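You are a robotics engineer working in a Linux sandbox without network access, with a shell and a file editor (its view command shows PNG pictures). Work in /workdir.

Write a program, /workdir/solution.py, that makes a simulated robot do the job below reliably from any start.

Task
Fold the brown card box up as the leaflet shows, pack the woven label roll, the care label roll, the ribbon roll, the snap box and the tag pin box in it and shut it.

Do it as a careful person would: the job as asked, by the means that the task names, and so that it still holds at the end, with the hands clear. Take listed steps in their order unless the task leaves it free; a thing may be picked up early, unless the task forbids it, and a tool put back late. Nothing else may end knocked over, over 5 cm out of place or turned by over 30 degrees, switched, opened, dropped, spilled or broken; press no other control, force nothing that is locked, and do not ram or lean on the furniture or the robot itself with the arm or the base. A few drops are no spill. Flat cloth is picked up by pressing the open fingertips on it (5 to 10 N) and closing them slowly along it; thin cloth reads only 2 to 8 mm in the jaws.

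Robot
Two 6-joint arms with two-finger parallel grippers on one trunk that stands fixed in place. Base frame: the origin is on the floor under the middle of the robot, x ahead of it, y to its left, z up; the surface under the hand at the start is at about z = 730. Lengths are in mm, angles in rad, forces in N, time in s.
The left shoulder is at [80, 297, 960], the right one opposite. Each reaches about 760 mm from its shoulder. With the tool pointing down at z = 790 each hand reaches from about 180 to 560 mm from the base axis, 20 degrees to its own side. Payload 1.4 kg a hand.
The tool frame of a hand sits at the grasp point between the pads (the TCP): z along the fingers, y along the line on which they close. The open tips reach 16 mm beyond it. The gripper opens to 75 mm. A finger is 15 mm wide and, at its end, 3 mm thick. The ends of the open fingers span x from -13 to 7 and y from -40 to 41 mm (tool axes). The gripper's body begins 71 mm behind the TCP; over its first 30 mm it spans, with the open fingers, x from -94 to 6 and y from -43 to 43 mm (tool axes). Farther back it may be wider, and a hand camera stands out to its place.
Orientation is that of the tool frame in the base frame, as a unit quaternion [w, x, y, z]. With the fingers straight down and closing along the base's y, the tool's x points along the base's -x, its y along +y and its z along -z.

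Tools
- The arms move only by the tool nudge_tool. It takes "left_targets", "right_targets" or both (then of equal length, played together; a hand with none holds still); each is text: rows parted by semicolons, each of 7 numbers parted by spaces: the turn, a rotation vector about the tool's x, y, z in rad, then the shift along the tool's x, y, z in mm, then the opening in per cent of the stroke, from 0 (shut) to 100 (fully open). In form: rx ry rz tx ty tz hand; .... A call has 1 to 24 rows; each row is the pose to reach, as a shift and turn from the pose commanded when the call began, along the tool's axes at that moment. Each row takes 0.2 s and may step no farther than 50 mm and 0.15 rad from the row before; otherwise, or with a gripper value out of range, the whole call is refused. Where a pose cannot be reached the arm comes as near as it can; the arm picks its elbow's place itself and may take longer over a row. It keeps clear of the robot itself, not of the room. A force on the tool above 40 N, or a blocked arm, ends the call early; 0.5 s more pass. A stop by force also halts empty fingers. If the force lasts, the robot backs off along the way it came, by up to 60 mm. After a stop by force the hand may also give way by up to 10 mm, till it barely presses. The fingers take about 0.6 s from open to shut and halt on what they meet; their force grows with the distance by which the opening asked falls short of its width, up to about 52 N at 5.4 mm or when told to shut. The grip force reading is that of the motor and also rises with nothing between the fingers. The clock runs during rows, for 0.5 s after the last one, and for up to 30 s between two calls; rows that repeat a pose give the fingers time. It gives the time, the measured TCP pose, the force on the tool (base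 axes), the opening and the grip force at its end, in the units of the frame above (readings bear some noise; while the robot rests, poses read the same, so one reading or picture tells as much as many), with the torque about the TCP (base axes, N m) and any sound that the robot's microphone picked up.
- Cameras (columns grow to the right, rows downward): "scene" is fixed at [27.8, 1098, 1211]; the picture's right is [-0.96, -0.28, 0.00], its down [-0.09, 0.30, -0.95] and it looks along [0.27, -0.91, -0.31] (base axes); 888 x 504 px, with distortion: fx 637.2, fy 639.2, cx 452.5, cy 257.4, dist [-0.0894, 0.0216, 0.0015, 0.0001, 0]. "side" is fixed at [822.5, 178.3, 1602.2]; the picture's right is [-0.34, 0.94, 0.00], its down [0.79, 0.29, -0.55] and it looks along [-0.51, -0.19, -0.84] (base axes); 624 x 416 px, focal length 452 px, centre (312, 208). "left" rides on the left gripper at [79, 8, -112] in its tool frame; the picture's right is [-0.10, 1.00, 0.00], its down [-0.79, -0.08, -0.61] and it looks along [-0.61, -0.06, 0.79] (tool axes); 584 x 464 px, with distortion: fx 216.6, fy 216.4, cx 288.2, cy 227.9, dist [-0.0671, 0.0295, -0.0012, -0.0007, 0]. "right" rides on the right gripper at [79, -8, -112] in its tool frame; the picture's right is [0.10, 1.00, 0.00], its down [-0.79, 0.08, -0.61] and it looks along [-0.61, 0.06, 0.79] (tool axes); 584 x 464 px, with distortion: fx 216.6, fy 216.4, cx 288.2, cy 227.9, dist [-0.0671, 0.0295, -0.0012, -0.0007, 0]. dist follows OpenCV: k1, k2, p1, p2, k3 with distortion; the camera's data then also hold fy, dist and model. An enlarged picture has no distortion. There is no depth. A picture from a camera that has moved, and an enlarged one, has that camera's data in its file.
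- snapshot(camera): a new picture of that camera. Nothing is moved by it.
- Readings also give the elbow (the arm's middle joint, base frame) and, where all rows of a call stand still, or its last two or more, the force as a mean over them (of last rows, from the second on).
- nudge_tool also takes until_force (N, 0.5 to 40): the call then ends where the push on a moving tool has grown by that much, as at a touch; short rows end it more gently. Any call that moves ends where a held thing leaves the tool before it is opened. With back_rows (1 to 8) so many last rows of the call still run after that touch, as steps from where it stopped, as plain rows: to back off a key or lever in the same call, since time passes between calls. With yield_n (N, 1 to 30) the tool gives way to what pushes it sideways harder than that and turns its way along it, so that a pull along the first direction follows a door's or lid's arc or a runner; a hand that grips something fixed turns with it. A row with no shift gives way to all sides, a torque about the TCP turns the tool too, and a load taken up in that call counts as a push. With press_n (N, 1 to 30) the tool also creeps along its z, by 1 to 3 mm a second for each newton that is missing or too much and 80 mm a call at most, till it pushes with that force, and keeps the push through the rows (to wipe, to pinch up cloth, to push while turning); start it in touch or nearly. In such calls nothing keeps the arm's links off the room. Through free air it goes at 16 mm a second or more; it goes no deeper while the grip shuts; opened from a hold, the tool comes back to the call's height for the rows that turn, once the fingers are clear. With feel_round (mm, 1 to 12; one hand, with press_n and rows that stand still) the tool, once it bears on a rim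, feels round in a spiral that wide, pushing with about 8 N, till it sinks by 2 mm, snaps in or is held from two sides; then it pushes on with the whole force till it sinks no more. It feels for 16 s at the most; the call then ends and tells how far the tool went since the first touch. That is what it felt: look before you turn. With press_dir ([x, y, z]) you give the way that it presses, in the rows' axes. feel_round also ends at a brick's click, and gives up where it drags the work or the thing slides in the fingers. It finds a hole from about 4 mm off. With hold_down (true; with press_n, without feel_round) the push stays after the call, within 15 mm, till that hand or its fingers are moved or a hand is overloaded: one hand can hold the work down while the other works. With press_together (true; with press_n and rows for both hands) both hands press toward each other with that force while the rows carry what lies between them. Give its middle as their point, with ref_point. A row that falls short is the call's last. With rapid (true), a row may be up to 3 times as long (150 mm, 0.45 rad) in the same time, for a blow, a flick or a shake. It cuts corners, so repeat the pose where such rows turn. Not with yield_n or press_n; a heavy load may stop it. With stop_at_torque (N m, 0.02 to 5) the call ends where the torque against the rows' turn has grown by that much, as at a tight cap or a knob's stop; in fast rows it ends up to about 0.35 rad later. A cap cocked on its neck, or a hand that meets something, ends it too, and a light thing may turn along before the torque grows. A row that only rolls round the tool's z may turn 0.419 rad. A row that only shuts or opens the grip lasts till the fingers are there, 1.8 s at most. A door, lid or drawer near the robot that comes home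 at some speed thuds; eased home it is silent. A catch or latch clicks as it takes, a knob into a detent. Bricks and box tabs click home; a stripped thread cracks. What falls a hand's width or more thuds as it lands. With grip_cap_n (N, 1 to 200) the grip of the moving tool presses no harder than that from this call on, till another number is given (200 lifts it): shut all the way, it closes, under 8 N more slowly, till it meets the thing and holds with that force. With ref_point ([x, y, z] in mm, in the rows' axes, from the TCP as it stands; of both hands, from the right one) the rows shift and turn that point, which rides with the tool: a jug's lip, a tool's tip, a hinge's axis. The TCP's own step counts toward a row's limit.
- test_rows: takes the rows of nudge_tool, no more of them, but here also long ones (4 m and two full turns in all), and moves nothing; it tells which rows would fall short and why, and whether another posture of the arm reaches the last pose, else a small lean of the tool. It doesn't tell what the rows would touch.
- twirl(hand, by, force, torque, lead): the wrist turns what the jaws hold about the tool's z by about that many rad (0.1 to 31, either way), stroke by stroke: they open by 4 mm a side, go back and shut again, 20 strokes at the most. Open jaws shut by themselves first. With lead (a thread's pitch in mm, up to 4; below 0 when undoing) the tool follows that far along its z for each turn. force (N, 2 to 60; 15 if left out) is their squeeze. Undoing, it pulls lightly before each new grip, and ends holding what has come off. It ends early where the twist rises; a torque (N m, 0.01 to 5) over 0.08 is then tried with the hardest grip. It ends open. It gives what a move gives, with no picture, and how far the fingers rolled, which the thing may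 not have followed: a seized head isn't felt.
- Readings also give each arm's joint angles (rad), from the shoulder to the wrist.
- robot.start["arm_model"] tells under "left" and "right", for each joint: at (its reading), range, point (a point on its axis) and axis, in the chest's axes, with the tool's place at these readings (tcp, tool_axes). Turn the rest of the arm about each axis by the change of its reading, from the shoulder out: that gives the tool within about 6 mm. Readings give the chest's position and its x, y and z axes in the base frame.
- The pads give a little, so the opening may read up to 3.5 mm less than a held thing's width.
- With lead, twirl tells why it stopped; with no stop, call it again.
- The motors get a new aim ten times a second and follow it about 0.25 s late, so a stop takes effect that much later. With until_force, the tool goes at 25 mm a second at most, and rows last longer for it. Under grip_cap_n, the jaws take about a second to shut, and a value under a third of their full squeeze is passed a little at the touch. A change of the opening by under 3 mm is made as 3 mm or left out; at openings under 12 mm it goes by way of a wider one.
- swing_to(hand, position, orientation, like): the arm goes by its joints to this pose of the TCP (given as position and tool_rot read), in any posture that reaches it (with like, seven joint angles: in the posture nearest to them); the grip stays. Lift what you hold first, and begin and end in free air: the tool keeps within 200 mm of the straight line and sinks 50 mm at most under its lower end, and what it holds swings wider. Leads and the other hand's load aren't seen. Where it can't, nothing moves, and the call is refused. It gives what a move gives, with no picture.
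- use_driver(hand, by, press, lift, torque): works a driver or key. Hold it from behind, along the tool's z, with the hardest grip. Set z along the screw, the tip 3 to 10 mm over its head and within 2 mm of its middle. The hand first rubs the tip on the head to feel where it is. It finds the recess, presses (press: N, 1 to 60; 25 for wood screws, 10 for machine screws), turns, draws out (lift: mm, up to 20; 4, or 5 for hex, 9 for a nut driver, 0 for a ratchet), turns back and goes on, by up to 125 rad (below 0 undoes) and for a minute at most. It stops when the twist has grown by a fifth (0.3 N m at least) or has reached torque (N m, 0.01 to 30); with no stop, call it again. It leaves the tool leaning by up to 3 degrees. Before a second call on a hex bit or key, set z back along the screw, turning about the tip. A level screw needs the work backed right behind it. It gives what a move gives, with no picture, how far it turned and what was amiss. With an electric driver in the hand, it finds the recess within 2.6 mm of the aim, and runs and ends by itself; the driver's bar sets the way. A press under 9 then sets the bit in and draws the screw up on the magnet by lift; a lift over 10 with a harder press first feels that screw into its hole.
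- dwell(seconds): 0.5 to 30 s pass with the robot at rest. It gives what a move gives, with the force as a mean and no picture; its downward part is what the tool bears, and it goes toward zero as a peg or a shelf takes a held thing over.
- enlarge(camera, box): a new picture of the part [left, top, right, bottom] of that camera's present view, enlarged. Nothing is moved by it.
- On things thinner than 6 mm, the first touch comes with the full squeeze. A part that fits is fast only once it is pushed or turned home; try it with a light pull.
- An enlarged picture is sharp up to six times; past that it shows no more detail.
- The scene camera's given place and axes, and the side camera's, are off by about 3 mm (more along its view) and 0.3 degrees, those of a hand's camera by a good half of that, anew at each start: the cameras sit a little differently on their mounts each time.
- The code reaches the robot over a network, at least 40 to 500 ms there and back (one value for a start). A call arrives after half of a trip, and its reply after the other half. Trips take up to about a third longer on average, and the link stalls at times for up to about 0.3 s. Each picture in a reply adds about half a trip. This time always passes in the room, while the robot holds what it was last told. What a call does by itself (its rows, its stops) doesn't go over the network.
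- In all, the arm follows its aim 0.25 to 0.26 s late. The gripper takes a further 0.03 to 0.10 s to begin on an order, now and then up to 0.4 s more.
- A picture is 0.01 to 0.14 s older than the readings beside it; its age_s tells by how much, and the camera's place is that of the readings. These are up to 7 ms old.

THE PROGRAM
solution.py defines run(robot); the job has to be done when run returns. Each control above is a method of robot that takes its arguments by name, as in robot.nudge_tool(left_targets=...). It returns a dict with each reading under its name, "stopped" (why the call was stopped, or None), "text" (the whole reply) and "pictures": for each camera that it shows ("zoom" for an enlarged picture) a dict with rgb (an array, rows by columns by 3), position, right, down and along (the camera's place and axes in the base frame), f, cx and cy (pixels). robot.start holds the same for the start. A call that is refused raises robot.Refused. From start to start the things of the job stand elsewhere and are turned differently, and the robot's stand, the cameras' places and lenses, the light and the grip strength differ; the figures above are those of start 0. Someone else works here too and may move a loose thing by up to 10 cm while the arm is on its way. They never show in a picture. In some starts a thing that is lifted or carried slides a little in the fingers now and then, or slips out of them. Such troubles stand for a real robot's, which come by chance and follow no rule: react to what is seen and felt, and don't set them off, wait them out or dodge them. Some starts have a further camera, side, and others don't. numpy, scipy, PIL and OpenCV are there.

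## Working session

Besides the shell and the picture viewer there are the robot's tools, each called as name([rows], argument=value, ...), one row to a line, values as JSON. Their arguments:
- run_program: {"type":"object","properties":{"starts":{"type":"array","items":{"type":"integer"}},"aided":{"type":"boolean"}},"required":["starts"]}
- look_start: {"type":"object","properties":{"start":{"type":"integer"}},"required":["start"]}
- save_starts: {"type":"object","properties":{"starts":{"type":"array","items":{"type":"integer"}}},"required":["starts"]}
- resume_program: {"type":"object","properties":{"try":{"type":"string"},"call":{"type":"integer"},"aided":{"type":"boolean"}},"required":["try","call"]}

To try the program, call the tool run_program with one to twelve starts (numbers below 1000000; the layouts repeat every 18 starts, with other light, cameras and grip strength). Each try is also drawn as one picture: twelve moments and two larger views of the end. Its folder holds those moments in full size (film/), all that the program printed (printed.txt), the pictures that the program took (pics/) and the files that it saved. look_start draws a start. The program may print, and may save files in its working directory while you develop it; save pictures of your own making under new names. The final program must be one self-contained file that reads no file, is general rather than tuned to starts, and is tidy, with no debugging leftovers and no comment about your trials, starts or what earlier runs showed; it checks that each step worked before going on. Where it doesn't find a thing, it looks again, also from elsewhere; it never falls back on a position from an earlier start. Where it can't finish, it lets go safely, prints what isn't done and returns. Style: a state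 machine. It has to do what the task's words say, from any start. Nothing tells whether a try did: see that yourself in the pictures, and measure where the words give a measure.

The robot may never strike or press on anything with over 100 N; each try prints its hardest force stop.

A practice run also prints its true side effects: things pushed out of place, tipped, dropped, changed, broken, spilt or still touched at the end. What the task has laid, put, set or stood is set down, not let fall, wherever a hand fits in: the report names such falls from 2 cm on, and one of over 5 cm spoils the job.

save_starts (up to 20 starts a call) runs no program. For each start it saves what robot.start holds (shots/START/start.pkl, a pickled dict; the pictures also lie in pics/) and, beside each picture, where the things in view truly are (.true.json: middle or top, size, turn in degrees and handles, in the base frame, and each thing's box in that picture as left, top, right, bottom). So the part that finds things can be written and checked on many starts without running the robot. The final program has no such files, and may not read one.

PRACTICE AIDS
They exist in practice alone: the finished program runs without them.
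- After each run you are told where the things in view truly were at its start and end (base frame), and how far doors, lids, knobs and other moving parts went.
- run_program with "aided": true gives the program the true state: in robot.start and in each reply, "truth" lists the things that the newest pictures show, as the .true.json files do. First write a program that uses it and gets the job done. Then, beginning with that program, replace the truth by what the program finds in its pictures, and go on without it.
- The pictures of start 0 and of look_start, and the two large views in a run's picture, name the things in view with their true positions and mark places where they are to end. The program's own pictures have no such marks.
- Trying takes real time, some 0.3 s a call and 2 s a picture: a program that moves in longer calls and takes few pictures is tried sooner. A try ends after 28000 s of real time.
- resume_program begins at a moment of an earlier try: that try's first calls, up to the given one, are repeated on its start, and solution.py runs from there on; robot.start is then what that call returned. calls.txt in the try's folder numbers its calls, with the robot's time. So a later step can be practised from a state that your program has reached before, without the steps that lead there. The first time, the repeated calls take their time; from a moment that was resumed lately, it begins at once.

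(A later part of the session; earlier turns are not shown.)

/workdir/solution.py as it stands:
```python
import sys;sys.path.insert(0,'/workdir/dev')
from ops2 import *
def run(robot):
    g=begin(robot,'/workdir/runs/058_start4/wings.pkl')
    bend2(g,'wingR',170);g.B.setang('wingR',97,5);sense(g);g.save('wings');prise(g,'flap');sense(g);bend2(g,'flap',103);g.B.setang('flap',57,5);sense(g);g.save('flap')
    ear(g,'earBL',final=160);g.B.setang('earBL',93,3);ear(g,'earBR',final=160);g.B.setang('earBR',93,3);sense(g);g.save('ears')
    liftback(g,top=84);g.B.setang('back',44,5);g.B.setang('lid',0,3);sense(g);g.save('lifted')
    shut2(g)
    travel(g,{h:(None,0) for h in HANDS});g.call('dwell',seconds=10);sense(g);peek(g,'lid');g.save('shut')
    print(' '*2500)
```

```bash
cd /workdir; cat dev/ops.py dev/dry.py dev/log.sh
```

```text
from xp import *
from plan import *
PRESS=22
def inframe(H,p,z,n,w,sx):
    """pose whose one finger has its inner tip edge at p and its pad facing n"""
    z=unit(z);n=unit(np.asarray(n,float)-z*(z@np.asarray(n,float)));y=sx*n
    return H@T_(np.stack([np.cross(y,z),y,z],1),np.asarray(p,float)+n*w/2-16*z)
def lean(B,h,p,out,side,roll):
    """tool rotation at base point p: tilted out / sideways (tangents), rolled from the arm's natural roll"""
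    r=unit(np.r_[p[0]-60,p[1]+SGN[h]*300,0]);t=np.cross(UP,r)
    return tool(p,out*r+side*t-UP,-np.cos(roll)*r-np.sin(roll)*t)
def raised(T,d): T=T.copy();T[2,3]+=d;return T
def backed(T,d): return T@T_(p=[0,0,-d])
def key(way,w): return (way[0],w,way[1])
def holders(g,spots,obst,hands=HANDS,counter=np.zeros(3),z=1.5,sides=(-.25,0,.25,.5)):
    B=g.B;out={h:[] for h in HANDS}
    for h in hands:
        c=[]
        for p,o,sd,ro in product(spots,(0,.25,.5),SGN[h]*np.array(sides),(-1.3,-.65,0,.65,1.3)):
            T=lean(B,h,app(B.box(),[*p,z]),o,sd,ro);c.append((8*abs(o)+8*abs(sd)+abs(ro),[(T,0,at(T,tip(T),counter-PRESS*UP)),(T,0,at(T,tip(T),-PRESS*UP)),(raised(T,65),0)],T))
        out[h]=ranked(B,h,c,obst)
    return out
def clear(g,paths,obst):
    n=max(len(p) for p in paths.values());S={}
    for h in HANDS:
        p=paths.get(h) or [(g.des[h],0,g.grip[h])];S[h]=np.array([balls(h,q,gr*.75) for q,_,gr in p+p[-1:]*(n-len(p))])
        if h in paths:
            C=S[h]
            if shelfgap(C).min()<3 or (C[...,2]-RADII).min()<TABLE+20: return False
            if len(obst) and (cdist(C.reshape(-1,3),obst).min(1).reshape(C.shape[:2])-RADII).min()<5: return False
    return min(armgap([a],[b]) for a,b in zip(S['left'],S['right']))>15
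def leg(h,qs,grip):
    out=[]
    for q0,q1 in zip(qs,qs[1:]):
        D=inv(fk(h,q0))@fk(h,q1);n=int(np.ceil(max(1,np.abs(q1-q0).max()/.13,np.linalg.norm(D[:3,3])/42,np.linalg.norm(rv(D[:3,:3]))/.13)))
        out+=[(q0+(q1-q0)*(i+1)/n,np.zeros(3),grip) for i in range(n)]
    return out
PARK={h:ik(h,tool([290,-SGN[h]*340,950],[0,0,-1],[-1,0,0])) for h in HANDS}
def travel(g,goals):
    """goals: hand -> (pose or None for the parking place, grip)"""
    obst=standing(g.B);routes={}
    for h in sorted(g.doubt): g.resync(h)
    for h,(T,gr) in goals.items():
        q0=g.des[h];q1=PARK[h] if T is None else g.B.motor(h,T);R=[[q0,q1]]
        for z in (830,890,970):
            v=[ik(h,raised(fk(h,q),max(0,z-fk(h,q)[2,3]))) for q in (q0,q1)]
            v=[q for q in v if margin(q)>0];R.append([q0]+v+[q1])
        R+=[[q0,PARK[h],q1],[q0]+v[:1]+[PARK[h]]+v[-1:]+[q1]]
        routes[h]=[leg(h,r,gr) for r in R]
    hs=list(routes)
    for combo in sorted(product(*routes.values()),key=lambda c:max(map(len,c))):
        for wait in [None]+(hs if len(hs)>1 else []):
            p=dict(zip(hs,combo))
            if wait: p[wait]=[(g.des[wait],np.zeros(3),g.grip[wait])]*(len(p[OTHER[wait]])*2//3)+p[wait]
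            if clear(g,p,obst): return g.play(p)
    print('   no clear route');return g.play({h:r[-1] for h,r in routes.items()})
def hold(g,h,T,counter=(0,0,0),F=PRESS):
    return [(raised(T,3),None,0),(T,None,0),(T,at(T,tip(T),np.array([0,0,-F])+counter),0)]
def unhold(g,h):
    T=g.aim(h);return [(T,[0,0,-2]),raised(T,8),raised(T,65)]

def look(g,hs,moved=3,tag='look'):
    B=g.B;B.loosen(B.ix['box'],[moved,moved,moved/150]);i=B.ix['lift'];B.reset(i,0,B.sd0[i])
    for h in hs: g.move(h,[g.aim(h)])
    R=[g.call('snapshot',camera=h) for h in hs];q=B.fit([B.take(r['pictures'][h],h) for r,h in zip(R,hs)],Ls=(20,13,8,5,4,3))
    t=truth(R[-1]);b=B.x[B.ix['box']];a=B.ang()
    if 'box' in t: print(tag,'%.2f %d'%q[:2],'box err',(b[:2]-t['box'][:2]).round(1),round((np.degrees(b[2])-t['box'][3]+180)%360-180,1),{k:round(a[k]-v) for k,v in t.items() if k!='box' and abs(a[k]-v)>3})
def follow(g,h,steps,extra=None,tol=3,most=14,tries=3,speed=40,tag=''):
    """steps: lists of (pose, contact point, force, grip). After each list the force is corrected by the lag of the contact point."""
    extra=np.zeros(3) if extra is None else extra
    for n,step in enumerate(steps):
        for i in range(tries if n==len(steps)-1 else 2):
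            def force(f): f=f+extra;hz=np.hypot(*f[:2]);return np.r_[f[:2]*min(1,most/max(hz,1e-6)),np.clip(f[2],-24,10)]
            g.move(h,[(T,at(T,p,force(f)),gr) for T,p,f,gr in (step if i==0 else step[-1:])],speed=speed)
            T,p,f,gr=step[-1];e=p-app(g.pose(h)@inv(T),p);q=g.q(h);_,P,A=chain(h,q);J=np.cross(A,p-P).T
            extra=force(f)-f+.8*np.linalg.solve(J/STIFF@J.T/1000,np.clip(e,-18,18));show(g,h,'%s%d.%d e%s F%s'%(tag,n,i,e.round(),force(f).round(1)))
            if np.linalg.norm(e)<(tol if n==len(steps)-1 else 9): break
    return e,extra
def approach(g,h,T,grip,k=None,Tk=None,up=55):
    travel(g,{h:(raised(T,up),grip),OTHER[h]:(None if k is None else raised(Tk,65),0)})
CREASE={'sideL':(45.2,127,(-25,0,25),158),'sideR':(45.2,127,(-25,0,25),158),'wingL':(36.5,110,None,165),'wingR':(36.5,110,None,165),'flap':(36.7,174,(-55,-25,0,25,55),165)}
def crease(g,name,hands=HANDS,spots=None):
    B=g.B;H=hinge(g,name);L,length,along,final=CREASE[name];lift=2*length/L;d=min(26,68-L);r=L-10
    if along is None: along=[np.sign(H[:3,1]@B.box()[:3,1])*s for s in(-2,13,28)]
    pinch=lift/.7*1.8;shove=pinch*.25;pivot=8 if name=='flap' else 12
    def anchor(c,t,w,f=0,gr=0,z=1.5,sh=0):
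        s,lat,sx=c;t=np.radians(t);z+=6*abs(lat);T=inframe(H,[-d,s,z],[np.sin(t),lat,-np.cos(t)],[1,0,0],w,sx)
        F=H[:3,:3]@[-shove*(gr==0)*(f>0),0,-f]
        return (T,at(T,app(H,[-d+sh*w,s+6*np.sign(lat),0]),F),gr)
    def spot(c,x,z,f=0,fz=0):
        s,lat,sx=c;return inframe(H,[x,s,z+6*abs(lat)],[-.12,lat,-1],[-1,0,0],75,-sx),app(H,[x,s,z]),H[:3,:3]@[-f,0,fz],100
    def loaded(T,p,f,gr): return (T,at(T,p,f),gr)
    push=lambda *a:loaded(*spot(*a))
    def arc(c,a):
        a=np.radians(a);co,si=np.cos(a),np.sin(a)
        if a<np.pi/2: return spot(c,L*co+1.5*si,min(L*si-8,r),lift*(1.15-.2*si),.36*lift*co)
        return spot(c,r*co+1.5*si,r*si-1.5*co,lift*.95*si,lift*1.1*co)
    obst=standing(B);work=[]
    for h in hands:
        work+=ranked(B,h,[(110*c[1]**2+abs(c[0])/20,[key(anchor(c,-2,75,PRESS,sh=.2),75),key(anchor(c,12,62,PRESS),62),key(push(c,L,0,lift),75),key(loaded(*arc(c,100)),75),key(loaded(*arc(c,final)),75),(push(c,10,85)[0],75)],c) for c in product(along,(-.45,-.3,-.15,0,.15,.3,.45),(1,-1))],obst,2)
    work.sort(key=lambda o:-o[0])
    if spots is None: spots=[app(inv(B.box())@H,[-x,y,0])[:2] for x in(95,135) for y in(-48,48)] if name!='flap' else [(x,y) for x in(-55,0,55) for y in (130,160)]
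    sc,w,o,gap=pair(work,holders(g,spots,obst,[OTHER[h] for h in hands],H[:3,0]*lift*.5));h,c,k,Th=w[2],w[3],o[2],o[3]
    print(name,h,c,'score %.0f %.0f gap %.0f'%(w[4],o[4],gap),app(inv(B.box()),tip(Th)).round(),Th[:3,2].round(2))
    approach(g,h,anchor(c,-2.3,75)[0],100);look(g,[h]);H=hinge(g,name)
    g.move(h,[anchor(c,-2.3,75,gr=100,z=10)],speed=80)
    g.move(h,[anchor(c,-2.3,75,gr=100)]+[anchor(c,-2.3,75,PRESS,100,sh=.4)]*2+[anchor(c,-2.3,d+L,PRESS,sh=.25)]*5,speed=40,grip_cap_n=pinch)
    w=g.r[h+'_gripper_width'];d=float(np.clip(w-L,15,38))
    way=[anchor(c,t,d+L-t/5,PRESS) for t in np.linspace(-2.3,pivot,7)[1:]];f=way[-1]
    g.move(h,way+[f],turn=.3,speed=60);show(g,h,'pivot')
    g.move(h,[(f[0],f[1],100),(f[0],f[1]/2,100),anchor(c,pivot,75,5,100),anchor(c,pivot,75,0,100,z=10),push(c,L+10,16)],turn=.3,speed=60)
    travel(g,{k:(raised(Th,65),0)})
    g.play({h:g.line(h,[push(c,L+8,6),push(c,L+8,0,0,-1)],speed=50),k:g.line(k,hold(g,k,Th),speed=80)},hold=1)
    way=[push(c,L,0,lift*1.1)]+[loaded(*arc(c,a)) for a in range(15,76,5)]
    g.play({h:g.line(h,way,speed=30),k:g.line(k,[hold(g,k,Th,H[:3,0]*lift*.5)[-1]])});show(g,h,'pushed')
    marks=[75,95,115,final] if final<140 else [75,95,120,145,final]
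    follow(g,h,[[arc(c,a) for a in np.linspace(a0,a1,4)[1:]] for a0,a1 in zip(marks,marks[1:])])
    if final>140: g.move(h,[push(c,-r,5,0,-2.2*lift)],hold=4)
    else: g.move(h,[(g.aim(h),g.push[h])],hold=4)
    show(g,h,'held')
    g.move(h,[push(c,-r*.6,r),push(c,0,L+8),push(c,10,L+14),push(c,10,85)],speed=80);g.move(k,unhold(g,k))
    B.setang(name,.6*(final-12),6);show(g,h,'rest')

def fingerhull(depth):
    return np.array([[x,y*(2+.14*dd),-dd] for dd in (0,depth) for x in (6,-6-.85*dd) for y in (1,-1)])
def ear(g,name,hands=HANDS,final=140):
    B=g.B;H=hinge(g,name);r=38 if 'F' in name else 33
    def spot(R,a,f=0,gap=0):
        a=np.radians(a);d=H[:3,:3]@[np.cos(a),0,np.sin(a)];n=H[:3,:3]@[-np.sin(a),0,np.cos(a)]
        p=H[:3,3]+r*d-n*((fingerhull(20)@R.T@n).max()+1.5+gap);T=T_(R,p-16*R[:,2])
        return T,p,n*f,0
    def P(*a,**k): T,p,f,gr=spot(*a,**k);return (T,at(T,p,f),gr)
    obst=standing(B,skip=[name]);work=[];mid=app(H,[25,0,25])
    for h in hands:
        c=[]
        for o,sd,ro in product((0,.25,.5),(-.3,0,.3),(-1.6,-1.1,-.55,0,.55,1.1,1.6)):
            R=lean(B,h,mid,o,sd,ro)[:3,:3];slope=max(0,-(R[:,0]@H[:3,2]),R[:,0]@H[:3,0])
            c.append((10*o+10*abs(sd)+8*slope,[(P(R,0,gap=10)[0],0),(P(R,70)[0],0),key(P(R,final,2.5),0),(raised(P(R,0,gap=10)[0],55),0)],R))
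        work+=ranked(B,h,c,obst)
    work.sort(key=lambda o:-o[0]);sx=1 if name[-1]=='R' else -1;sy=-1 if 'F' in name else 1
    sc,w,o,gap=pair(work,holders(g,[(-sx*x,-sy*y) for x in(0,40) for y in(0,35)],standing(B),[OTHER[h] for h in hands]));h,R,k,Th=w[2],w[3],o[2],o[3]
    print(name,h,R[:,0].round(2),R[:,2].round(2),'score %.0f %.0f gap %.0f'%(w[4],o[4],gap),app(inv(B.box()),tip(Th)).round(),Th[:3,2].round(2))
    approach(g,h,P(R,0,gap=10)[0],0,k,Th);look(g,[h]);H=hinge(g,name)
    g.play({h:g.line(h,[P(R,0,gap=10)],speed=80),k:g.line(k,hold(g,k,Th),speed=80)})
    follow(g,h,[[spot(R,a,2) for a in np.linspace(a0,a1,n)] for a0,a1,n in ((0,100,10),(110,final,4))],tol=5,speed=50,most=6)
    T=P(R,60)[0];g.move(h,[P(R,115,1),P(R,90),T,raised(T,55)],speed=80);g.move(k,unhold(g,k))
    B.setang(name,.6*(final-12),8);show(g,h,'rest')

def front(g,hands=HANDS):
    B=g.B;H=hinge(g,'front');R=95.5
    def spot(c,x,z,f=0,fz=0,w=0,t=-8):
        s,lat,sx=c;t=np.radians(t)
        return inframe(H,[x,s,z+6*abs(lat)],[np.sin(t),lat,-np.cos(t)],[1,0,0],w,sx),app(H,[x,s,z]),H[:3,:3]@[-f,0,fz],w/.75
    def loaded(T,p,f,gr): return (T,at(T,p,f),gr)
    push=lambda *a,**k:loaded(*spot(*a,**k))
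    def rise(c,a):
        f=np.interp(a,[0,20,45,90],[8,8,5.5,4.5]);fz=np.interp(a,[0,8,20,35],[0,1.5,1,0]);dz=np.interp(a,[15,50],[0,10]);a=np.radians(a)
        return spot(c,R*np.cos(a)+2,R*np.sin(a)-dz,f,fz)
    def over(c,b,w=0):
        t=np.interp(b,[90,180],[-8,0]);b=np.radians(b);return spot(c,-2+37*np.cos(b)+3*np.sin(b),48+37*np.sin(b),8*np.sin(b),9*np.cos(b),w,t)
    obst=standing(B);work=[]
    for h in hands:
        work+=ranked(B,h,[(110*c[1]**2+abs(c[0])/20,[key(push(c,R,0,8),0),key(loaded(*over(c,100)),0),key(push(c,-36,20,2,-18,38,0),38)],c) for c in product((-20,0,20),(-.3,-.15,0,.15,.3),(1,-1))],obst)
    work.sort(key=lambda o:-o[0])
    sc,w,o,gap=pair(work,holders(g,[(x,y) for x in(-40,0,40) for y in(15,40)],obst,[OTHER[h] for h in hands],H[:3,0]*4));h,c,k,Th=w[2],w[3],o[2],o[3]
    print('front',h,c,'score %.0f %.0f gap %.0f'%(w[4],o[4],gap),app(inv(B.box()),tip(Th)).round(),Th[:3,2].round(2))
    approach(g,h,push(c,R+10,0)[0],0,k,Th);look(g,[h]);H=hinge(g,'front')
    g.play({h:g.line(h,[push(c,R+10,8),push(c,R+10,0,0,-2)],speed=60),k:g.line(k,hold(g,k,Th),speed=80)},hold=1)
    g.play({h:g.line(h,[push(c,R+2,0,4,-2),push(c,R+2,0,8,-1)],speed=30),k:g.line(k,[hold(g,k,Th,H[:3,0]*4)[-1]])},hold=1);show(g,h,'touch')
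    for a0,a1 in((0,9),(9,18),(18,36),(36,60),(60,84)):
        g.move(h,[loaded(*rise(c,a)) for a in np.arange(a0+3,a1+1,3)],speed=30);t=show(g,h,'rise%d'%a1)
    if t['front']<30: return
    e,ex=follow(g,h,[[over(c,b) for b in bs] for bs in((95,105,115),(125,135,145))],tries=2,tol=6,tag='over')
    e,ex=follow(g,h,[[over(c,145,w) for w in(15,30,45)]+[over(c,b,45) for b in(160,170,180)]],ex,tries=2,tol=6,tag='flat')
    e,ex=follow(g,h,[[spot(c,-37,38,1,-12,40,0)],[spot(c,-34,28,1,-13,37,0),spot(c,-32,18,1,-14,35,0)]],ex*[0,0,1],tol=5,most=5,tag='down')
    g.move(h,[push(c,-32+x,16,2,-12,35-x,0) for x in(6,12,18,24)]+[(push(c,-8,15,2,-8,10,0)[:2])+(0,)]*4,grip_cap_n=200);show(g,h,'shut')
    g.move(h,[push(c,-18,15,0,0,30,0)]*3+[push(c,-18,90,0,0,30,0)],speed=80);g.move(k,unhold(g,k));show(g,h,'rest')
"""dry run: python3 dev/dry.py START  (kinematics only, no physics, no fits)"""
import sys,os,json,glob,runpy,pickle
sys.path.insert(0,'/workdir/dev')
import core
from core import *
class Fake:
    class Refused(Exception): pass
    def __init__(s,n):
        s.start=pickle.load(open(f'/workdir/shots/{n}/start.pkl','rb'))
        s.start['truth']=sum([json.load(open(f))['things'] for f in glob.glob(f'/workdir/shots/{n}/pics/*.true.json')],[])
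        s.T={h:readT(s.start,h) for h in HANDS};s.g={h:75 for h in HANDS};s.t=0
    def rep(s):
        r={'stopped':None,'text':'t: 0','t':s.t,'truth':s.start['truth'],'pictures':{}}
        for h in HANDS:
            q=ik(h,s.T[h]);q=np.zeros(6) if q is None else q
            r.update({h+'_position':s.T[h][:3,3].tolist(),h+'_tool_rot':quat(s.T[h][:3,:3]),h+'_joint angles':np.insert(q,2,0).tolist(),h+'_contact_force':[0,0,0],h+'_ft_torque':[0,0,0],h+'_grip_force':0,h+'_gripper_width':s.g[h]})
        return r
    def nudge_tool(s,**k):
        for h in HANDS:
            if h+'_targets' in k:
                R=[np.array(x.split(),float) for x in k[h+'_targets'].split(';')];assert len(R)<=24
                s.T[h]=s.T[h]@expT(R[-1][:6]);s.g[h]=R[-1][6]*.75 or max(3,s.g[h]-8)
        return s.rep()
    def swing_to(s,hand,position,orientation,like=None): s.T[hand]=T_(Rot.from_quat(np.roll(orientation,-1)).as_matrix(),position);return s.rep()
    def dwell(s,**k): return s.rep()
    def test_rows(s,**k): return {'text':''}
    def snapshot(s,camera): return {'pictures':{camera:dict(s.start['pictures'][camera])},'truth':s.start['truth']}
    def enlarge(s,camera,box): return {'pictures':{'zoom':dict(s.start['pictures'][camera])},'truth':s.start['truth']}
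core.Belief.fit=lambda s,*a,**k:(1,100,s.x)
_cmd=core.Rig.command
core.Rig.command=lambda s,h,q,push,most=0:fk(h,q)
import xp
def _sync(g,t): pass
xp.sync=_sync
core.Rig.settle=lambda s,*a,**k:0
os.makedirs('/tmp/dry',exist_ok=True);os.chdir('/tmp/dry')
import io,contextlib
f=Fake(int(sys.argv[1]));o=io.StringIO()
_init=core.Rig.__init__
def init(s,robot,state=None):
    _init(s,robot,state)
    if state: f.T=dict(s.cmd);s.r=f.rep()
core.Rig.__init__=init
try:
    with contextlib.redirect_stdout(o): runpy.run_path('/workdir/solution.py')['run'](f)
    print('\n'.join(l for l in o.getvalue().split('\n') if 'score' in l or 'route' in l));print('dry ok')
except Exception:
    import traceback;print(o.getvalue()[-300:]);print(''.join(traceback.format_exc().splitlines(True)[-14:]))
#!/bin/bash
# compact view of the newest run's log
d=$(ls -d /workdir/runs/* | tail -1); sed -E "s/'//g; s/ +/ /g; s/\[ /[/g; s/\.0([],}])/\1/g" $d/printed.txt | cut -c1-${1:-150}
```

```bash
cd /workdir; sed -n 1,260p dev/ops2.py
```

```text
from ops import *
def tr(g):
    return truth(g.call('enlarge',camera='side',box=[150,100,620,400]))
def sense(g,tag=''):
    t=tr(g);sync(g,t);print(tag,'=>',{k:(round(v) if k!='box' else [round(a) for a in v]) for k,v in t.items() if k=='box' or abs(v)>1.5});return t
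def wrap(a): return (a+np.pi)%(2*np.pi)-np.pi
def boxat(b): return T_(Rz(b[2]),[b[0],b[1],TABLE+1.5])
def drag(g,goal,edge=250,F=9,mu=.45):
    B=g.B;b0=B.x[B.ix['box']].copy();delta=np.r_[np.subtract(goal[:2],b0[:2]),wrap(goal[2]-b0[2])];obst=standing(B);w=60
    def grab(c,b,z=1.5):
        p,roll,lat=c;return boxat(b)@tool([*p,z+6*abs(lat)],[lat*np.cos(roll),lat*np.sin(roll),-1],[np.cos(roll),np.sin(roll),0])
    spots=[(x,y) for x in(-45,0,45) for y in((-20,30,80,150) if B.ang()['back']<3 else(-10,20))]
    for part in(1,.7,.45,.25):
        b1=b0+part*delta;work=[]
        for h in HANDS:
            c=[(np.hypot(p[0],p[1]-40)/15+40*lat**2,[(grab((p,r,lat),b0),w),(grab((p,r,lat),b1),w),(grab((p,r,lat),b0,60),w)],(p,r,lat)) for p in spots for r in np.arange(12)*np.pi/6 for lat in(0,-.3) if min(app(boxat(b),[*p,0])[0] for b in(b0,b1))>edge+35]
            work+=ranked(B,h,c)
        work=[o for o in sorted(work,key=lambda o:-o[0]) if o[4]>8 and rate(B,o[2],[(grab(o[3],b0),w)],obst)[0]>5]
        if work: break
    h,c=work[0][2:4];print('drag',h,c,part,'score %.0f'%work[0][4])
    travel(g,{h:(grab(c,b0,60),w/.75),OTHER[h]:(None,0)});look(g,[h]);b0=B.x[B.ix['box']].copy();delta=np.r_[b1[:2]-b0[:2],wrap(b1[2]-b0[2])];b1=b0+delta
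    T=grab(c,b0);g.move(h,[grab(c,b0,10),T,(T,at(T,tip(T),-F*UP))],speed=80,hold=1)
    n=int(max(2,np.hypot(*delta[:2])/15,abs(delta[2])/.08));Ts=[grab(c,b0+delta*(i+1)/n) for i in range(n)];T1=Ts[-1]
    run=tip(T1)-tip(T);f=mu*F*run/max(np.linalg.norm(run),25)
    g.move(h,[(T,at(T,tip(T),f-F*UP)) for T in Ts],hold=1)
    for i in range(4):
        e=(tip(T1)-tip(g.pose(h)))*[1,1,0];show(g,h,'e%s f%s'%(e.round(),f.round(1)))
        if np.linalg.norm(e)<8: break
        q=g.q(h);_,P,A=chain(h,q);J=np.cross(A,tip(T1)-P).T;C=(J/STIFF@J.T/1000)[:2,:2]
        f=f+np.r_[.8*np.linalg.solve(C,e[:2]),0];f*=min(1,9/np.linalg.norm(f));g.move(h,[(T1,at(T1,tip(T1),f-F*UP))],hold=1)
    T=g.pose(h);T[2,3]=T1[2,3];g.des[h]=B.motor(h,T);g.move(h,[(T,at(T,tip(T),-F*UP))]*2+[T,raised(T,10),raised(T,60)],speed=80)
    B.reset(B.ix['box'],b1,[6,6,.05])
def stations(name,H,B):
    along=CREASE[name][2]
    return [np.sign(H[:3,1]@B.box()[:3,1])*s for s in(0,13,26)] if along is None else along
def prise(g,name,hands=HANDS,pivot=None):
    B=g.B;H=hinge(g,name);L,length=CREASE[name][:2];lift=2*length/L;d=min(26,68-L)
    pinch=min(20,lift/.7*1.8);shove=min(4,pinch*.25);pivot=pivot or(8 if name=='flap' else 11)
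    def anchor(c,t,w,f=0,gr=0,z=1.5,sh=0):
        s,lat,sx=c;t=np.radians(t);z+=6*abs(lat);T=inframe(H,[-d,s,z],[np.sin(t),lat,-np.cos(t)],[1,0,0],w,sx)
        F=H[:3,:3]@[-shove*(gr==0)*(f>0),0,-f]
        return (T,at(T,app(H,[-d+sh*w,s+6*np.sign(lat),0]),F),gr)
    obst=standing(B);work=[]
    for h in hands:
        work+=ranked(B,h,[(200*c[1]**2+abs(c[0])/20,[key(anchor(c,-2,75,PRESS,sh=.2),75),key(anchor(c,12,62,PRESS),62),(anchor(c,-2,75,z=55)[0],75)],c) for c in product(stations(name,H,B),(-.3,-.15,0,.15,.3),(1,-1))],obst)
    w=max(work,key=lambda o:o[0]);h,c=w[2:4];print('prise',name,h,c,'score %.0f'%w[4])
    approach(g,h,anchor(c,-2.3,75)[0],100);look(g,[h]);H=hinge(g,name)
    g.move(h,[anchor(c,-2.3,75,gr=100,z=10)],speed=80,hold=1)
    g.move(h,[anchor(c,-2.3,75,gr=100),anchor(c,-2.3,75,6,100,sh=.4)],speed=40,hold=1)
    g.move(h,[anchor(c,-2.3,75,PRESS,100,sh=.4)]*2,speed=40)
    g.move(h,[anchor(c,-2.3,d+L,PRESS,sh=.25)]*5,speed=40,grip_cap_n=pinch)
    w=g.r[h+'_gripper_width'];d=float(np.clip(w-L,15,38))
    way=[anchor(c,t,w-t/4,PRESS) for t in np.linspace(-2.3,pivot,5)[1:]];f=way[-1]
    g.move(h,way+[f]*3,turn=.3,speed=60);w1=g.r[h+'_gripper_width'];show(g,h,'pivot w%.1f'%w)
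    g.move(h,[(f[0],f[1],100),(f[0],f[1]/2,100),anchor(c,pivot,75,5,100),anchor(c,pivot,75,0,100,z=10),anchor(c,0,75,0,100,z=60)],turn=.4,speed=90)
    return w1>w-12
def bend(g,name,hands=HANDS,spots=None,edge=250):
    B=g.B;H=hinge(g,name);L,length,_,final=CREASE[name];lift=2*length/L;r=L-9;side='side' in name;a0=max(10,B.ang()[name])
    def spot(c,x,z,f=0,fz=0):
        s,lat,sx=c;return inframe(H,[x,s,z+6*abs(lat)],[-.12,lat,-1],[-1,0,0],75,-sx),app(H,[x,s,z]),H[:3,:3]@[-f,0,fz],100
    push=lambda *a:loaded(*spot(*a))
    def arc(c,a):
        m=lift*(1 if a0<25 else np.clip((a-a0+5)/(a0*.67+10),.1,1));n=m*np.interp(a,[135,150],[1.05,3.2 if side else 1.3]);a=np.radians(a);co,si=np.cos(a),np.sin(a)
        if a<np.pi/2: return spot(c,L*co+1.5*si,min(L*si-8,r),m*(1.15-.2*si),.36*m*co)
        return spot(c,r*co+1.5*si,r*si-1.5*co,n*si*(.9 if a<2.3 else .6),n*co)
    x0=L*np.cos(np.radians(a0))+9;z0=max(0,min(r-4,L*np.sin(np.radians(a0))-12))
    A=B.ang();A[name]=final;A.update({'ear'+e+name[-1]:-76 for e in'FB' if side})
    obst=standing(B,skip=[n for n in NAMES if NAMES.index(n) in MOVES[name]]);late=standing(B,A,skip=[name]);work=[]
    for h in hands:
        work+=ranked(B,h,[(80*c[1]**2+abs(c[0])/20,[key(push(c,x0,z0,lift),75),key(loaded(*arc(c,100)),75),key(loaded(*arc(c,final)),75),(push(c,10,85)[0],75)],c) for c in product(stations(name,H,B),(-.3,-.15,0,.15,.3),(1,-1)) if rate(B,h,[(arc(c,final)[0],75)],late)[0]>3],obst)
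    work.sort(key=lambda o:-o[0])
    if spots is None: spots=[app(inv(B.box())@H,[-x,y,0])[:2] for x in(95,135) for y in(-48,48)] if name!='flap' else [(x,y) for x in(-55,0,55) for y in (130,160)]
    spots=[p for p in spots if app(B.box(),[*p,0])[0]>edge+15]
    sc,w,o,gap=pair(work,holders(g,spots,obst,[OTHER[h] for h in hands],H[:3,0]*lift*.5));h,c,k,Th=w[2],w[3],o[2],o[3]
    print('bend',name,h,c,'score %.0f %.0f gap %.0f'%(w[4],o[4],gap),app(inv(B.box()),tip(Th)).round(),Th[:3,2].round(2))
    approach(g,h,push(c,x0,z0)[0],100,k,Th,up=60);look(g,[h]);H=hinge(g,name)
    g.play({h:g.line(h,[push(c,x0,z0+8),push(c,x0,z0,0,-float(z0==0))],speed=70),k:g.line(k,hold(g,k,Th),speed=80)},hold=1)
    way=[push(c,x0-9,z0,lift*1.1)]*int(a0<40)+[loaded(*arc(c,a)) for a in np.arange(min(70,a0+5),76,5)]
    g.play({h:g.line(h,way,speed=30),k:g.line(k,[hold(g,k,Th,H[:3,0]*lift*.5)[-1]])});show(g,h,'pushed')
    e,ex=follow(g,h,[[arc(c,a) for a in(83,92,100)]],tol=99);ex=ex*.5;ex-=H[:3,0]*max(0,ex@H[:3,0])
    def over(a):
        T,p,f,gr=arc(c,a);hz=lift*np.interp(a,[100,135,150,final],[.95,.85,.7,.3]);v=np.interp(a,[100,125,138,148,final],[.1*lift,.5*lift,lift,13 if side else 1.3*lift,21 if side else 2*lift])
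        return loaded(T,p,ex-hz*H[:3,0]-v*UP,gr)
    g.move(h,[over(a) for a in np.arange(105,136,5)],speed=30);show(g,h,'135')
    g.move(h,[over(a) for a in np.linspace(139,final,6)],speed=30,hold=5)
    show(g,h,'held')
    g.move(h,[push(c,-r*.6,r),push(c,0,L+8),push(c,10,L+14),push(c,10,85)],speed=80);g.move(k,unhold(g,k))
    B.setang(name,.6*(final-12),6)
def fold(g,name,want,edge=250):
    for i in range(3):
        a=sense(g,name).get(name,0)
        if a>want: return True
        if a<4 and not prise(g,name): continue
        if a<4: sense(g,'prised')
        bend(g,name,edge=edge)
    return sense(g,name).get(name,0)>want
def bring(g,goal,edge=250):
    goal=np.r_[goal[:2],np.radians(goal[2])]
    for i in range(4):
        sense(g,'bring');b=g.B.x[g.B.ix['box']]
        if np.hypot(*(b-goal)[:2])<15 and abs(wrap(b[2]-goal[2]))<.1: return
        drag(g,goal,edge)
HULL=np.array([[6-t*(12+.85*d),y*(1.5+.14*d),-d] for d in range(0,57,8) for t in(0,.25,.5,.75,1) for y in(1,-1)])
def ear(g,name,hands=HANDS,final=142,edge=250):
    B=g.B;H=hinge(g,name);L=58 if 'F' in name else 52;r=L-11;sx=1 if name[-1]=='R' else -1;sy=-1 if 'F' in name else 1
    upright=hinge(g,name,{'side'+name[-1]:90});a0=B.ang()[name]
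    def contact(c,a,H):
        R=Rz(c[1]*np.radians(a)*sx*sy)@c[0];a=np.radians(a);d=H[:3,:3]@[np.cos(a),0,np.sin(a)];n=H[:3,:3]@[-np.sin(a),0,np.cos(a)];up=np.sign(H[2,1])*H[:3,1]
        P=HULL@R.T;u,v,z=r+P@d,P@n,11+P@up;m=(u<L+2)&(z<46-np.maximum(0,u-L+20)/2);lead=v[m].max();m&=v>lead-.7
        p=H[:3,3]+r*d-12*up-n*(lead+1.5);p[2]=max(p[2],TABLE+11)
        return R,p,n,(z[m]/np.maximum(u[m],5)).max()*np.cos(a),u[m].min()
    def spot(c,a,f=0,gap=0):
        R,p,n=contact(c,a,H)[:3];p=p-gap*n;return T_(R,p-16*R[:,2]),p,n*f,0
    def P(*a,**k): T,p,f,gr=spot(*a,**k);return (T,at(T,p,f),gr)
    obst=standing(B,skip=[name]);work=[];mid=app(H,[25,0,25])
    for h in hands:
        c=[]
        for o,sd,ro,k in product((-.15,0,.2,.4,.6,.8),(-.4,-.2,0,.2,.4),np.arange(-4,5)*.45,(0,.4)):
            C=(lean(B,h,mid,o,sd,ro)[:3,:3],k);tips=max(contact(C,a,upright)[3] for a in(10,30,50))
            if tips>.8: continue
            arm=min(contact(C,a,H)[4] for a in(80,110,final))
            if arm>20: c.append((4*abs(o)+6*abs(sd)+25*tips+.3*(r-arm),[(P(C,a0,gap=9)[0],0),(P(C,70)[0],0),key(P(C,final,2.5),0),(raised(P(C,a0,gap=9)[0],60),0)],C))
        work+=ranked(B,h,c,obst)
    work.sort(key=lambda o:-o[0])
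    spots=[p for p in [(-sx*40,-sy*35),(0,-sy*35),(-sx*40,0)]+[(x*sx,150 if sy<0 else -95) for x in(0,-50)] if app(B.box(),[*p,0])[0]>edge+15 and (p[1]>-60 or B.ang()['front']<5)]
    sc,w,o,gap=pair(work,holders(g,spots,standing(B),[OTHER[h] for h in hands]));h,c,k,Th=w[2],w[3],o[2],o[3]
    print(name,h,c[0][:,0].round(2),c[0][:,2].round(2),c[1],'%.2f'%max(contact(c,a,upright)[3] for a in(10,30,50)),'score %.0f %.0f %.0f gap %.0f'%(w[0],w[4],o[4],gap),app(inv(B.box()),tip(Th)).round(),Th[:3,2].round(2))
    approach(g,h,P(c,a0,gap=9)[0],0,k,Th,60);look(g,[h]);H=hinge(g,name)
    g.play({h:g.line(h,[P(c,a0,gap=9)],speed=80),k:g.line(k,hold(g,k,Th),speed=80)})
    follow(g,h,[[spot(c,a,1.8) for a in np.linspace(a0,a1,n)] for a0,a1,n in ((a0,100,12),(110,final,4))],tol=7,speed=50,most=5,tries=2)
    g.move(h,[(g.aim(h),g.push[h])],hold=1)
    T=P(c,55)[0];g.move(h,[P(c,115,1),P(c,85),T,raised(T,60)],speed=80);g.move(k,unhold(g,k))
    B.setang(name,.6*(final-12),8)
def frontplan(g,keys,cands,hands=HANDS,counter=4,edge=250,spots=(30,45)):
    B=g.B;H=hinge(g,'front');obst=standing(B,skip=['front','top','inner']);work=[]
    for h in hands: work+=ranked(B,h,[(80*c[1]**2+abs(c[0])/20,keys(c),c) for c in cands],obst)
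    work.sort(key=lambda o:-o[0]);spots=[p for p in product((-35,0,35),spots) if app(B.box(),[*p,0])[0]>edge+15]
    sc,w,o,gap=pair(work,holders(g,spots,obst,[OTHER[h] for h in hands],H[:3,0]*counter))
    print('front',w[2],w[3],'score %.0f %.0f gap %.0f'%(w[4],o[4],gap),app(inv(B.box()),tip(o[3])).round(),o[3][:3,2].round(2))
    return w[2],w[3],o[2],o[3]
def loaded(T,p,f,gr): return (T,at(T,p,f),gr)
def liftfront(g,first,hands=HANDS,Hf=10.5,tilt=.12,top=25):
    B=g.B;H=hinge(g,'front');R=95.5;lift=4.1
    def spot(c,x,z,f=0,fz=0):
        s,lat,sx=c;return inframe(H,[x,s,z+6*abs(lat)],[-tilt,lat,-1],[-1,0,0],60,-sx),app(H,[x,s,z]),H[:3,:3]@[-f,0,fz],80
    push=lambda *a:loaded(*spot(*a))
    def chord(c,a,f):
        m=lift*min(1,a/17);a=np.radians(a);return push(c,(R-1)*np.cos(a),(R-1)*np.sin(a)-1.5,f,m/np.cos(a)-f*np.tan(a))
    def arc(c,a):
        a=np.radians(a);return spot(c,(R-1)*np.cos(a)+2*np.sin(a),(R-1)*np.sin(a)*.9-4,lift*(1.7-.6*np.sin(a)),lift*.3*np.cos(a))
    h,c,k,Th=frontplan(g,lambda c:[key(push(c,R,0,7),60),key(chord(c,top,Hf) if first else loaded(*arc(c,90)),60),(push(c,R+8,60)[0],60)],list(product((-15,0,15),(-.3,-.15,0,.15,.3),(1,-1))),hands)
    approach(g,h,push(c,R+9,0)[0],80,k,Th,60);look(g,[h]);H=hinge(g,'front')
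    g.play({h:g.line(h,[push(c,R+9,8),push(c,R+9,0,0,-2)],speed=70),k:g.line(k,hold(g,k,Th),speed=80)},hold=1)
    g.play({h:g.line(h,[push(c,R,0,5,-2)],speed=30),k:g.line(k,[hold(g,k,Th,H[:3,0]*4)[-1]])},hold=1);show(g,h,'touch')
    if first:
        g.move(h,[push(c,R,0,Hf,-1)]*3+[chord(c,a,Hf) for a in np.linspace(2,top,13)]+[chord(c,top,Hf)]*5+[chord(c,top,8)],speed=60);show(g,h,'lifted')
        g.move(h,[chord(c,top-8,6),chord(c,8,3),push(c,R+12,8),push(c,R+14,60)],speed=80)
    else:
        g.move(h,[loaded(*arc(c,a)) for a in range(6,61,3)],speed=60);show(g,h,'pushed')
        follow(g,h,[[arc(c,a) for a in(68,76,84)],[arc(c,a) for a in(88,92)]],tol=5);g.move(h,[(g.aim(h),g.push[h])],hold=4);show(g,h,'held')
        g.move(h,[loaded(*arc(c,75)),push(c,55,72),push(c,85,70),push(c,85,125)],speed=100)
    g.move(k,unhold(g,k))
def chainpoint(f,t,i,rho,off=0):
    a=np.radians(np.cumsum([f,t,i]));p=np.array([45,6.7,rho])@np.c_[np.cos(a),np.sin(a)];n=np.array([-np.sin(a[2]),np.cos(a[2])])
    return p-off*n,n
def rollfront(g,hands=HANDS):
    B=g.B;H=hinge(g,'front');A=B.ang();f0,t0,i0=A['front'],A['top'],A['inner']
    def spot(c,x,z,fx=0,fz=0,w=50,tilt=0):
        s,lat,sx=c;return inframe(H,[x,s,z+6*abs(lat)],[-tilt,lat,-1],[1,0,0],w,sx),app(H,[x,s,z]),H[:3,:3]@[fx,0,fz],w/.75
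    push=lambda *a,**k:loaded(*spot(*a,**k))
    def on(c,f,t,i,F,w=50):
        p,n=chainpoint(f,t,i,34,2);d=n if f+t+i<180 else np.array([0,-1.])
        return spot(c,p[0]+2*max(0,-n[0]),p[1],*(F*d),w,np.interp(f+t+i,[60,100,130,175],[0,.25,.25,0]))
    e=chainpoint(f0,t0,i0,47,2)[0];z0=chainpoint(f0,t0,i0,30)[0][1];x0=max(e[0],45*np.cos(np.radians(f0)))+12;t1=max(t0+10,15)
    h,c,k,Th=frontplan(g,lambda c:[key(push(c,x0,z0),50),key(loaded(*on(c,91,max(t1,30),8,9.5)),50),key(loaded(*on(c,91,90,40,14,36)),36),(push(c,x0,z0+45)[0],50)],list(product((-15,0,15),(-.3,-.15,0,.15,.3),(1,-1))),hands,3,spots=(20,38))
    approach(g,h,push(c,x0,z0)[0],50/.75,k,Th,45);look(g,[h]);H=hinge(g,'front')
    g.play({h:g.line(h,[push(c,x0,z0)],speed=70),k:g.line(k,hold(g,k,Th,H[:3,0]*3),speed=80)},hold=1)
    g.move(h,[loaded(*on(c,f,t0+(t1-t0)*u,i0+6*u,4.8*min(1,.3+u))) for u in np.linspace(0,1,9) for f in[f0+u*(91-f0)]],speed=60);show(g,h,'up')
    ts=np.linspace(t1,90,7)
    e,ex=follow(g,h,[[on(c,91,t,i0+8,9.5) for t in ts[:4]],[on(c,91,t,i0+8,11) for t in ts[4:]]],tries=2,tol=5,most=11,tag='over');hpeek(g,h,'flat',(100,100,480,400))
    e,ex=follow(g,h,[[on(c,91,90,i,13,w) for i,w in((20,48),(30,44),(38,38),(46,34))]],ex*[.5,.5,1],tol=5,most=5,tag='down');hpeek(g,h,'down',(100,100,480,400))
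    z=chainpoint(91,90,46,34,2)[0][1]
    g.move(h,[push(c,2-w,z-(34-w)/6,2,-4-w/4,w) for w in(28,22,16,10)]+[push(c,-8,z-4,0,-3,10)[:2]+(0,)]*6,grip_cap_n=200);show(g,h,'shut');print(g.r['text'][-200:]);hpeek(g,h,'shut',(100,100,480,400))
    g.move(h,[push(c,-22,z,0,0,38)]*4+[push(c,-22,95,0,0,38)],speed=80);g.move(k,unhold(g,k))
def upright(g,name,hands=HANDS,to=95):
    B=g.B;H=hinge(g,name);obst=standing(B,skip=[name]);work=[]
    for h in hands:
        work+=ranked(B,h,[(30*lat**2+abs(s)/10,[(face(H,88,26,s,lat,sx),34),(face(H,to,26,s,lat,sx),3),(raised(face(H,88,26,s,lat,sx),55),34)],(s,lat,sx)) for s,lat,sx in product((-20,0,20),(-.5,-.25,0,.25,.5),(1,-1))],obst)
    w=max(work,key=lambda o:o[0]);h,c=w[2:4];print('upright',name,h,c,'score %.0f'%w[4])
    approach(g,h,face(H,88,26,*c),45);look(g,[h]);H=hinge(g,name);T=face(H,88,26,*c);T1=face(H,to,26,*c)
    g.move(h,[T],speed=80,hold=1);g.move(h,[(T,None,0)]*4+[(T1,[0,0,-2],0)]*3,grip_cap_n=20);show(g,h,'tilted')
    g.move(h,[(face(H,90,26,*c),[0,0,-1],0)]*2+[(face(H,90,26,*c),None,40)]*3+[raised(T,60)],speed=100)
def rollfront(g,hands=HANDS):
    B=g.B;H=hinge(g,'front');A=B.ang();f0,t0,i0=A['front'],A['top'],A['inner']
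    def spot(c,x,z,fx=0,fz=0,w=50,tilt=0):
        s,lat,sx=c;return inframe(H,[x,s,z+6*abs(lat)],[-tilt,lat,-1],[1,0,0],w,sx),app(H,[x,s,z]),H[:3,:3]@[fx,0,fz],w/.75
    push=lambda *a,**k:loaded(*spot(*a,**k))
    def on(c,f,t,i,F,w=50):
        p,n=chainpoint(f,t,i,34,2);d=n if f+t+i<180 else np.array([0,-1.])
        return spot(c,p[0]+2*max(0,-n[0]),p[1],*(F*d),w,np.interp(f+t+i,[60,100,130,175,220],[0,.25,.25,0,-.08]))
    e=chainpoint(f0,t0,i0,47,2)[0];z0=chainpoint(f0,t0,i0,30)[0][1];x0=max(e[0],45*np.cos(np.radians(f0)))+12;t1=max(t0+10,15)
    h,c,k,Th=frontplan(g,lambda c:[key(push(c,x0,z0),50),key(loaded(*on(c,91,max(t1,30),8,9.5)),50),key(loaded(*on(c,91,90,40,14,36)),36),(push(c,x0,z0+45)[0],50)],list(product((-15,0,15),(-.3,-.15,0,.15,.3),(1,-1))),hands,3,spots=(20,38))
    approach(g,h,push(c,x0,z0)[0],50/.75,k,Th,45);look(g,[h]);H=hinge(g,'front')
    g.play({h:g.line(h,[push(c,x0,z0)],speed=70),k:g.line(k,hold(g,k,Th,H[:3,0]*3),speed=80)},hold=1)
    g.move(h,[loaded(*on(c,f,t0+(t1-t0)*u,i0+6*u,4.8*min(1,.3+u))) for u in np.linspace(0,1,9) for f in[f0+u*(91-f0)]],speed=60);show(g,h,'up')
    ts=np.linspace(t1,90,7)
    g.move(h,[loaded(*on(c,91,t,i0+8,8.5)) for t in ts[:4]],speed=40);show(g,h,'over')
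    g.move(h,[loaded(*on(c,91,t,i0+8,10)) for t in ts[4:]],speed=40);show(g,h,'over');hpeek(g,h,'flat',(100,100,480,400))
    for i,w,F in((25,46,12),(40,40,15),(50,34,17)): g.move(h,[loaded(*on(c,91,90,i,F,w))],speed=30,hold=1,grip_cap_n=25);show(g,h,'down%d'%i)
    hpeek(g,h,'down',(100,100,480,400))
    for i,F in((60,12),(70,10),(80,8),(90,7),(100,6)):
        x,z=chainpoint(91,90,min(i,90),34,2)[0];g.move(h,[push(c,x,z,0,-F,-x-(i-90)*.5*(i>90),-.08)],speed=30,hold=2);show(g,h,'in%d'%i)
    hpeek(g,h,'shut',(100,100,480,400))
    g.move(h,[push(c,-22,z,0,0,38)]*4+[push(c,-22,95,0,0,38)],speed=80);g.move(k,unhold(g,k))
def overfold(g,name,hands=HANDS,edge=250,final=168):
    B=g.B;H=hinge(g,name);L,length=CREASE[name][:2];lift=2*length/L;r=L-11;a0=B.ang()[name]
    def spot(c,x,z,f=0,fz=0):
        s,lat,sx=c;return inframe(H,[x,s,z+6*abs(lat)],[-.12,lat,-1],[-1,0,0],50,-sx),app(H,[x,s,z]),H[:3,:3]@[-f,0,fz],50/.75
    push=lambda *a:loaded(*spot(*a))
    def arc(c,a):
        m=2*length/r*np.clip((a-a0+3)/(a0*.67+10),0,1)*np.interp(a,[140,final],[.9,1.4]);a=np.radians(a);co,si=np.cos(a),np.sin(a)
        if a<np.pi/2: return push(c,L*co+1.5*si,L*si-11,m*r/L,0)
        return push(c,r*co+1.5*si,r*si-1.5*co,m*np.sin(a+.15)*.85,m*np.cos(a+.15))
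    x0=max(0,L*np.cos(np.radians(a0)))+10;z0=L*np.sin(np.radians(a0))-11
    obst=standing(B,skip=[name]);work=[]
    for h in hands:
        work+=ranked(B,h,[(80*c[1]**2+abs(c[0])/10,[key(push(c,x0,z0),50),key(arc(c,110),50),key(arc(c,final),50),(push(c,10,85)[0],50)],c) for c in product(stations(name,H,B),(-.3,-.15,0,.15,.3),(1,-1))],obst)
    work.sort(key=lambda o:-o[0])
    spots=[app(inv(B.box())@H,[-x,y,0])[:2] for x in(95,135) for y in(-48,48)] if name!='flap' else [(x,y) for x in(-55,0,55) for y in (130,160)]
    sc,w,o,gap=pair(work,holders(g,[p for p in spots if app(B.box(),[*p,0])[0]>edge+15],obst,[OTHER[h] for h in hands],H[:3,0]*lift*.5));h,c,k,Th=w[2],w[3],o[2],o[3]
    print('overfold',name,h,c,'score %.0f %.0f gap %.0f'%(w[4],o[4],gap))
    approach(g,h,push(c,x0,z0)[0],50/.75,k,Th,up=60);look(g,[h]);H=hinge(g,name)
    g.play({h:g.line(h,[push(c,x0,z0)],speed=70),k:g.line(k,hold(g,k,Th,H[:3,0]*lift*.4),speed=80)},hold=1)
    for a1,a2 in((a0,100),(106,135),(141,final)): g.move(h,[arc(c,a) for a in np.linspace(a1,a2,6)],speed=30,hold=3*(a2==final));show(g,h,'a%d'%a2)
    g.move(h,[push(c,-r,6),push(c,-r*.6,r),push(c,0,L+8),push(c,10,L+14),push(c,10,85)],speed=80);g.move(k,unhold(g,k))
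def lidpoint(b,l,rho,off=1.5):
    b,t=np.radians([b,b+l]);n=np.array([-np.sin(t),np.cos(t)])
    return 45.1*np.array([np.cos(b),np.sin(b)])+rho*np.array([np.cos(t),np.sin(t)])-off*n,n
def withang(B,**k): return {**B.ang(),**k}
def liftlid(g,hands=HANDS):
    B=g.B
    def grip(c,b,gr=0):
        l=min(b,10);Hf=hinge(g,'flap',withang(B,back=b,lid=l));T=face(Hf,92-(b+l)*.45,21,*c)
        return (T,at(T,tip(T),Hf[:3,2]*2.3*min(1,b/12)),gr)
    obst=standing(B,skip=['flap']);work=[]
    for h in hands: work+=ranked(B,h,[(30*c[1]**2+abs(c[0])/10,[key(grip(c,0),30),key(grip(c,40),30),(raised(grip(c,0)[0],50),30)],c) for c in product((-30,0,30),(-.3,0,.3),(1,-1))],obst)
    work.sort(key=lambda o:-o[0])
    sc,w,o,gap=pair(work,holders(g,list(product((-35,0,35),(0,25))),obst,[OTHER[h] for h in hands]));h,c,k,Th=w[2],w[3],o[2],o[3]
    print('liftlid',h,c,'score %.0f %.0f gap %.0f'%(w[4],o[4],gap),app(inv(B.box()),tip(Th)).round(),Th[:3,2].round(2))
    approach(g,h,grip(c,0)[0],40,k,Th);look(g,[h])
    g.play({h:g.line(h,[grip(c,0,40)],speed=70),k:g.line(k,hold(g,k,Th),speed=80)},hold=1)
    g.move(h,[grip(c,0)]*4+[grip(c,b) for b in range(4,41,4)],speed=80,hold=1,grip_cap_n=20);show(g,h,'lifted')
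    T=grip(c,20)[0];g.move(h,[grip(c,30),(T,None,0)]+[(T,None,60)]*3+[backed(T,50)],speed=80);g.move(k,unhold(g,k))
def pushlid(g,shut,hands=HANDS):
    B=g.B;H=hinge(g,'back');A=B.ang();b0,l0=A['back'],A['lid'];rho=103
    def spot(c,x,z,fx=0,fz=0,w=30):
        s,lat,sx=c;T=inframe(H,[x,s,z+6*abs(lat)],[-.1,lat,-1],[-1,0,0],w,-sx);return (T,at(T,app(H,[x,s,z]),H[:3,:3]@[fx,0,fz]),w/.75)
    def on(c,b,l,F,gap=0):
        if b+l<90: p,n=lidpoint(b,l,123);return spot(c,p[0]+gap,p[1]-20,*(F*unit(n*[1,.4]))*(1+.8*n[1]))
        p,n=lidpoint(b,l,rho);return spot(c,p[0]+gap,p[1],*(F*(n+[0,-.45*abs(n[0])])),np.interp(l,[20,50],[30,0]))
```

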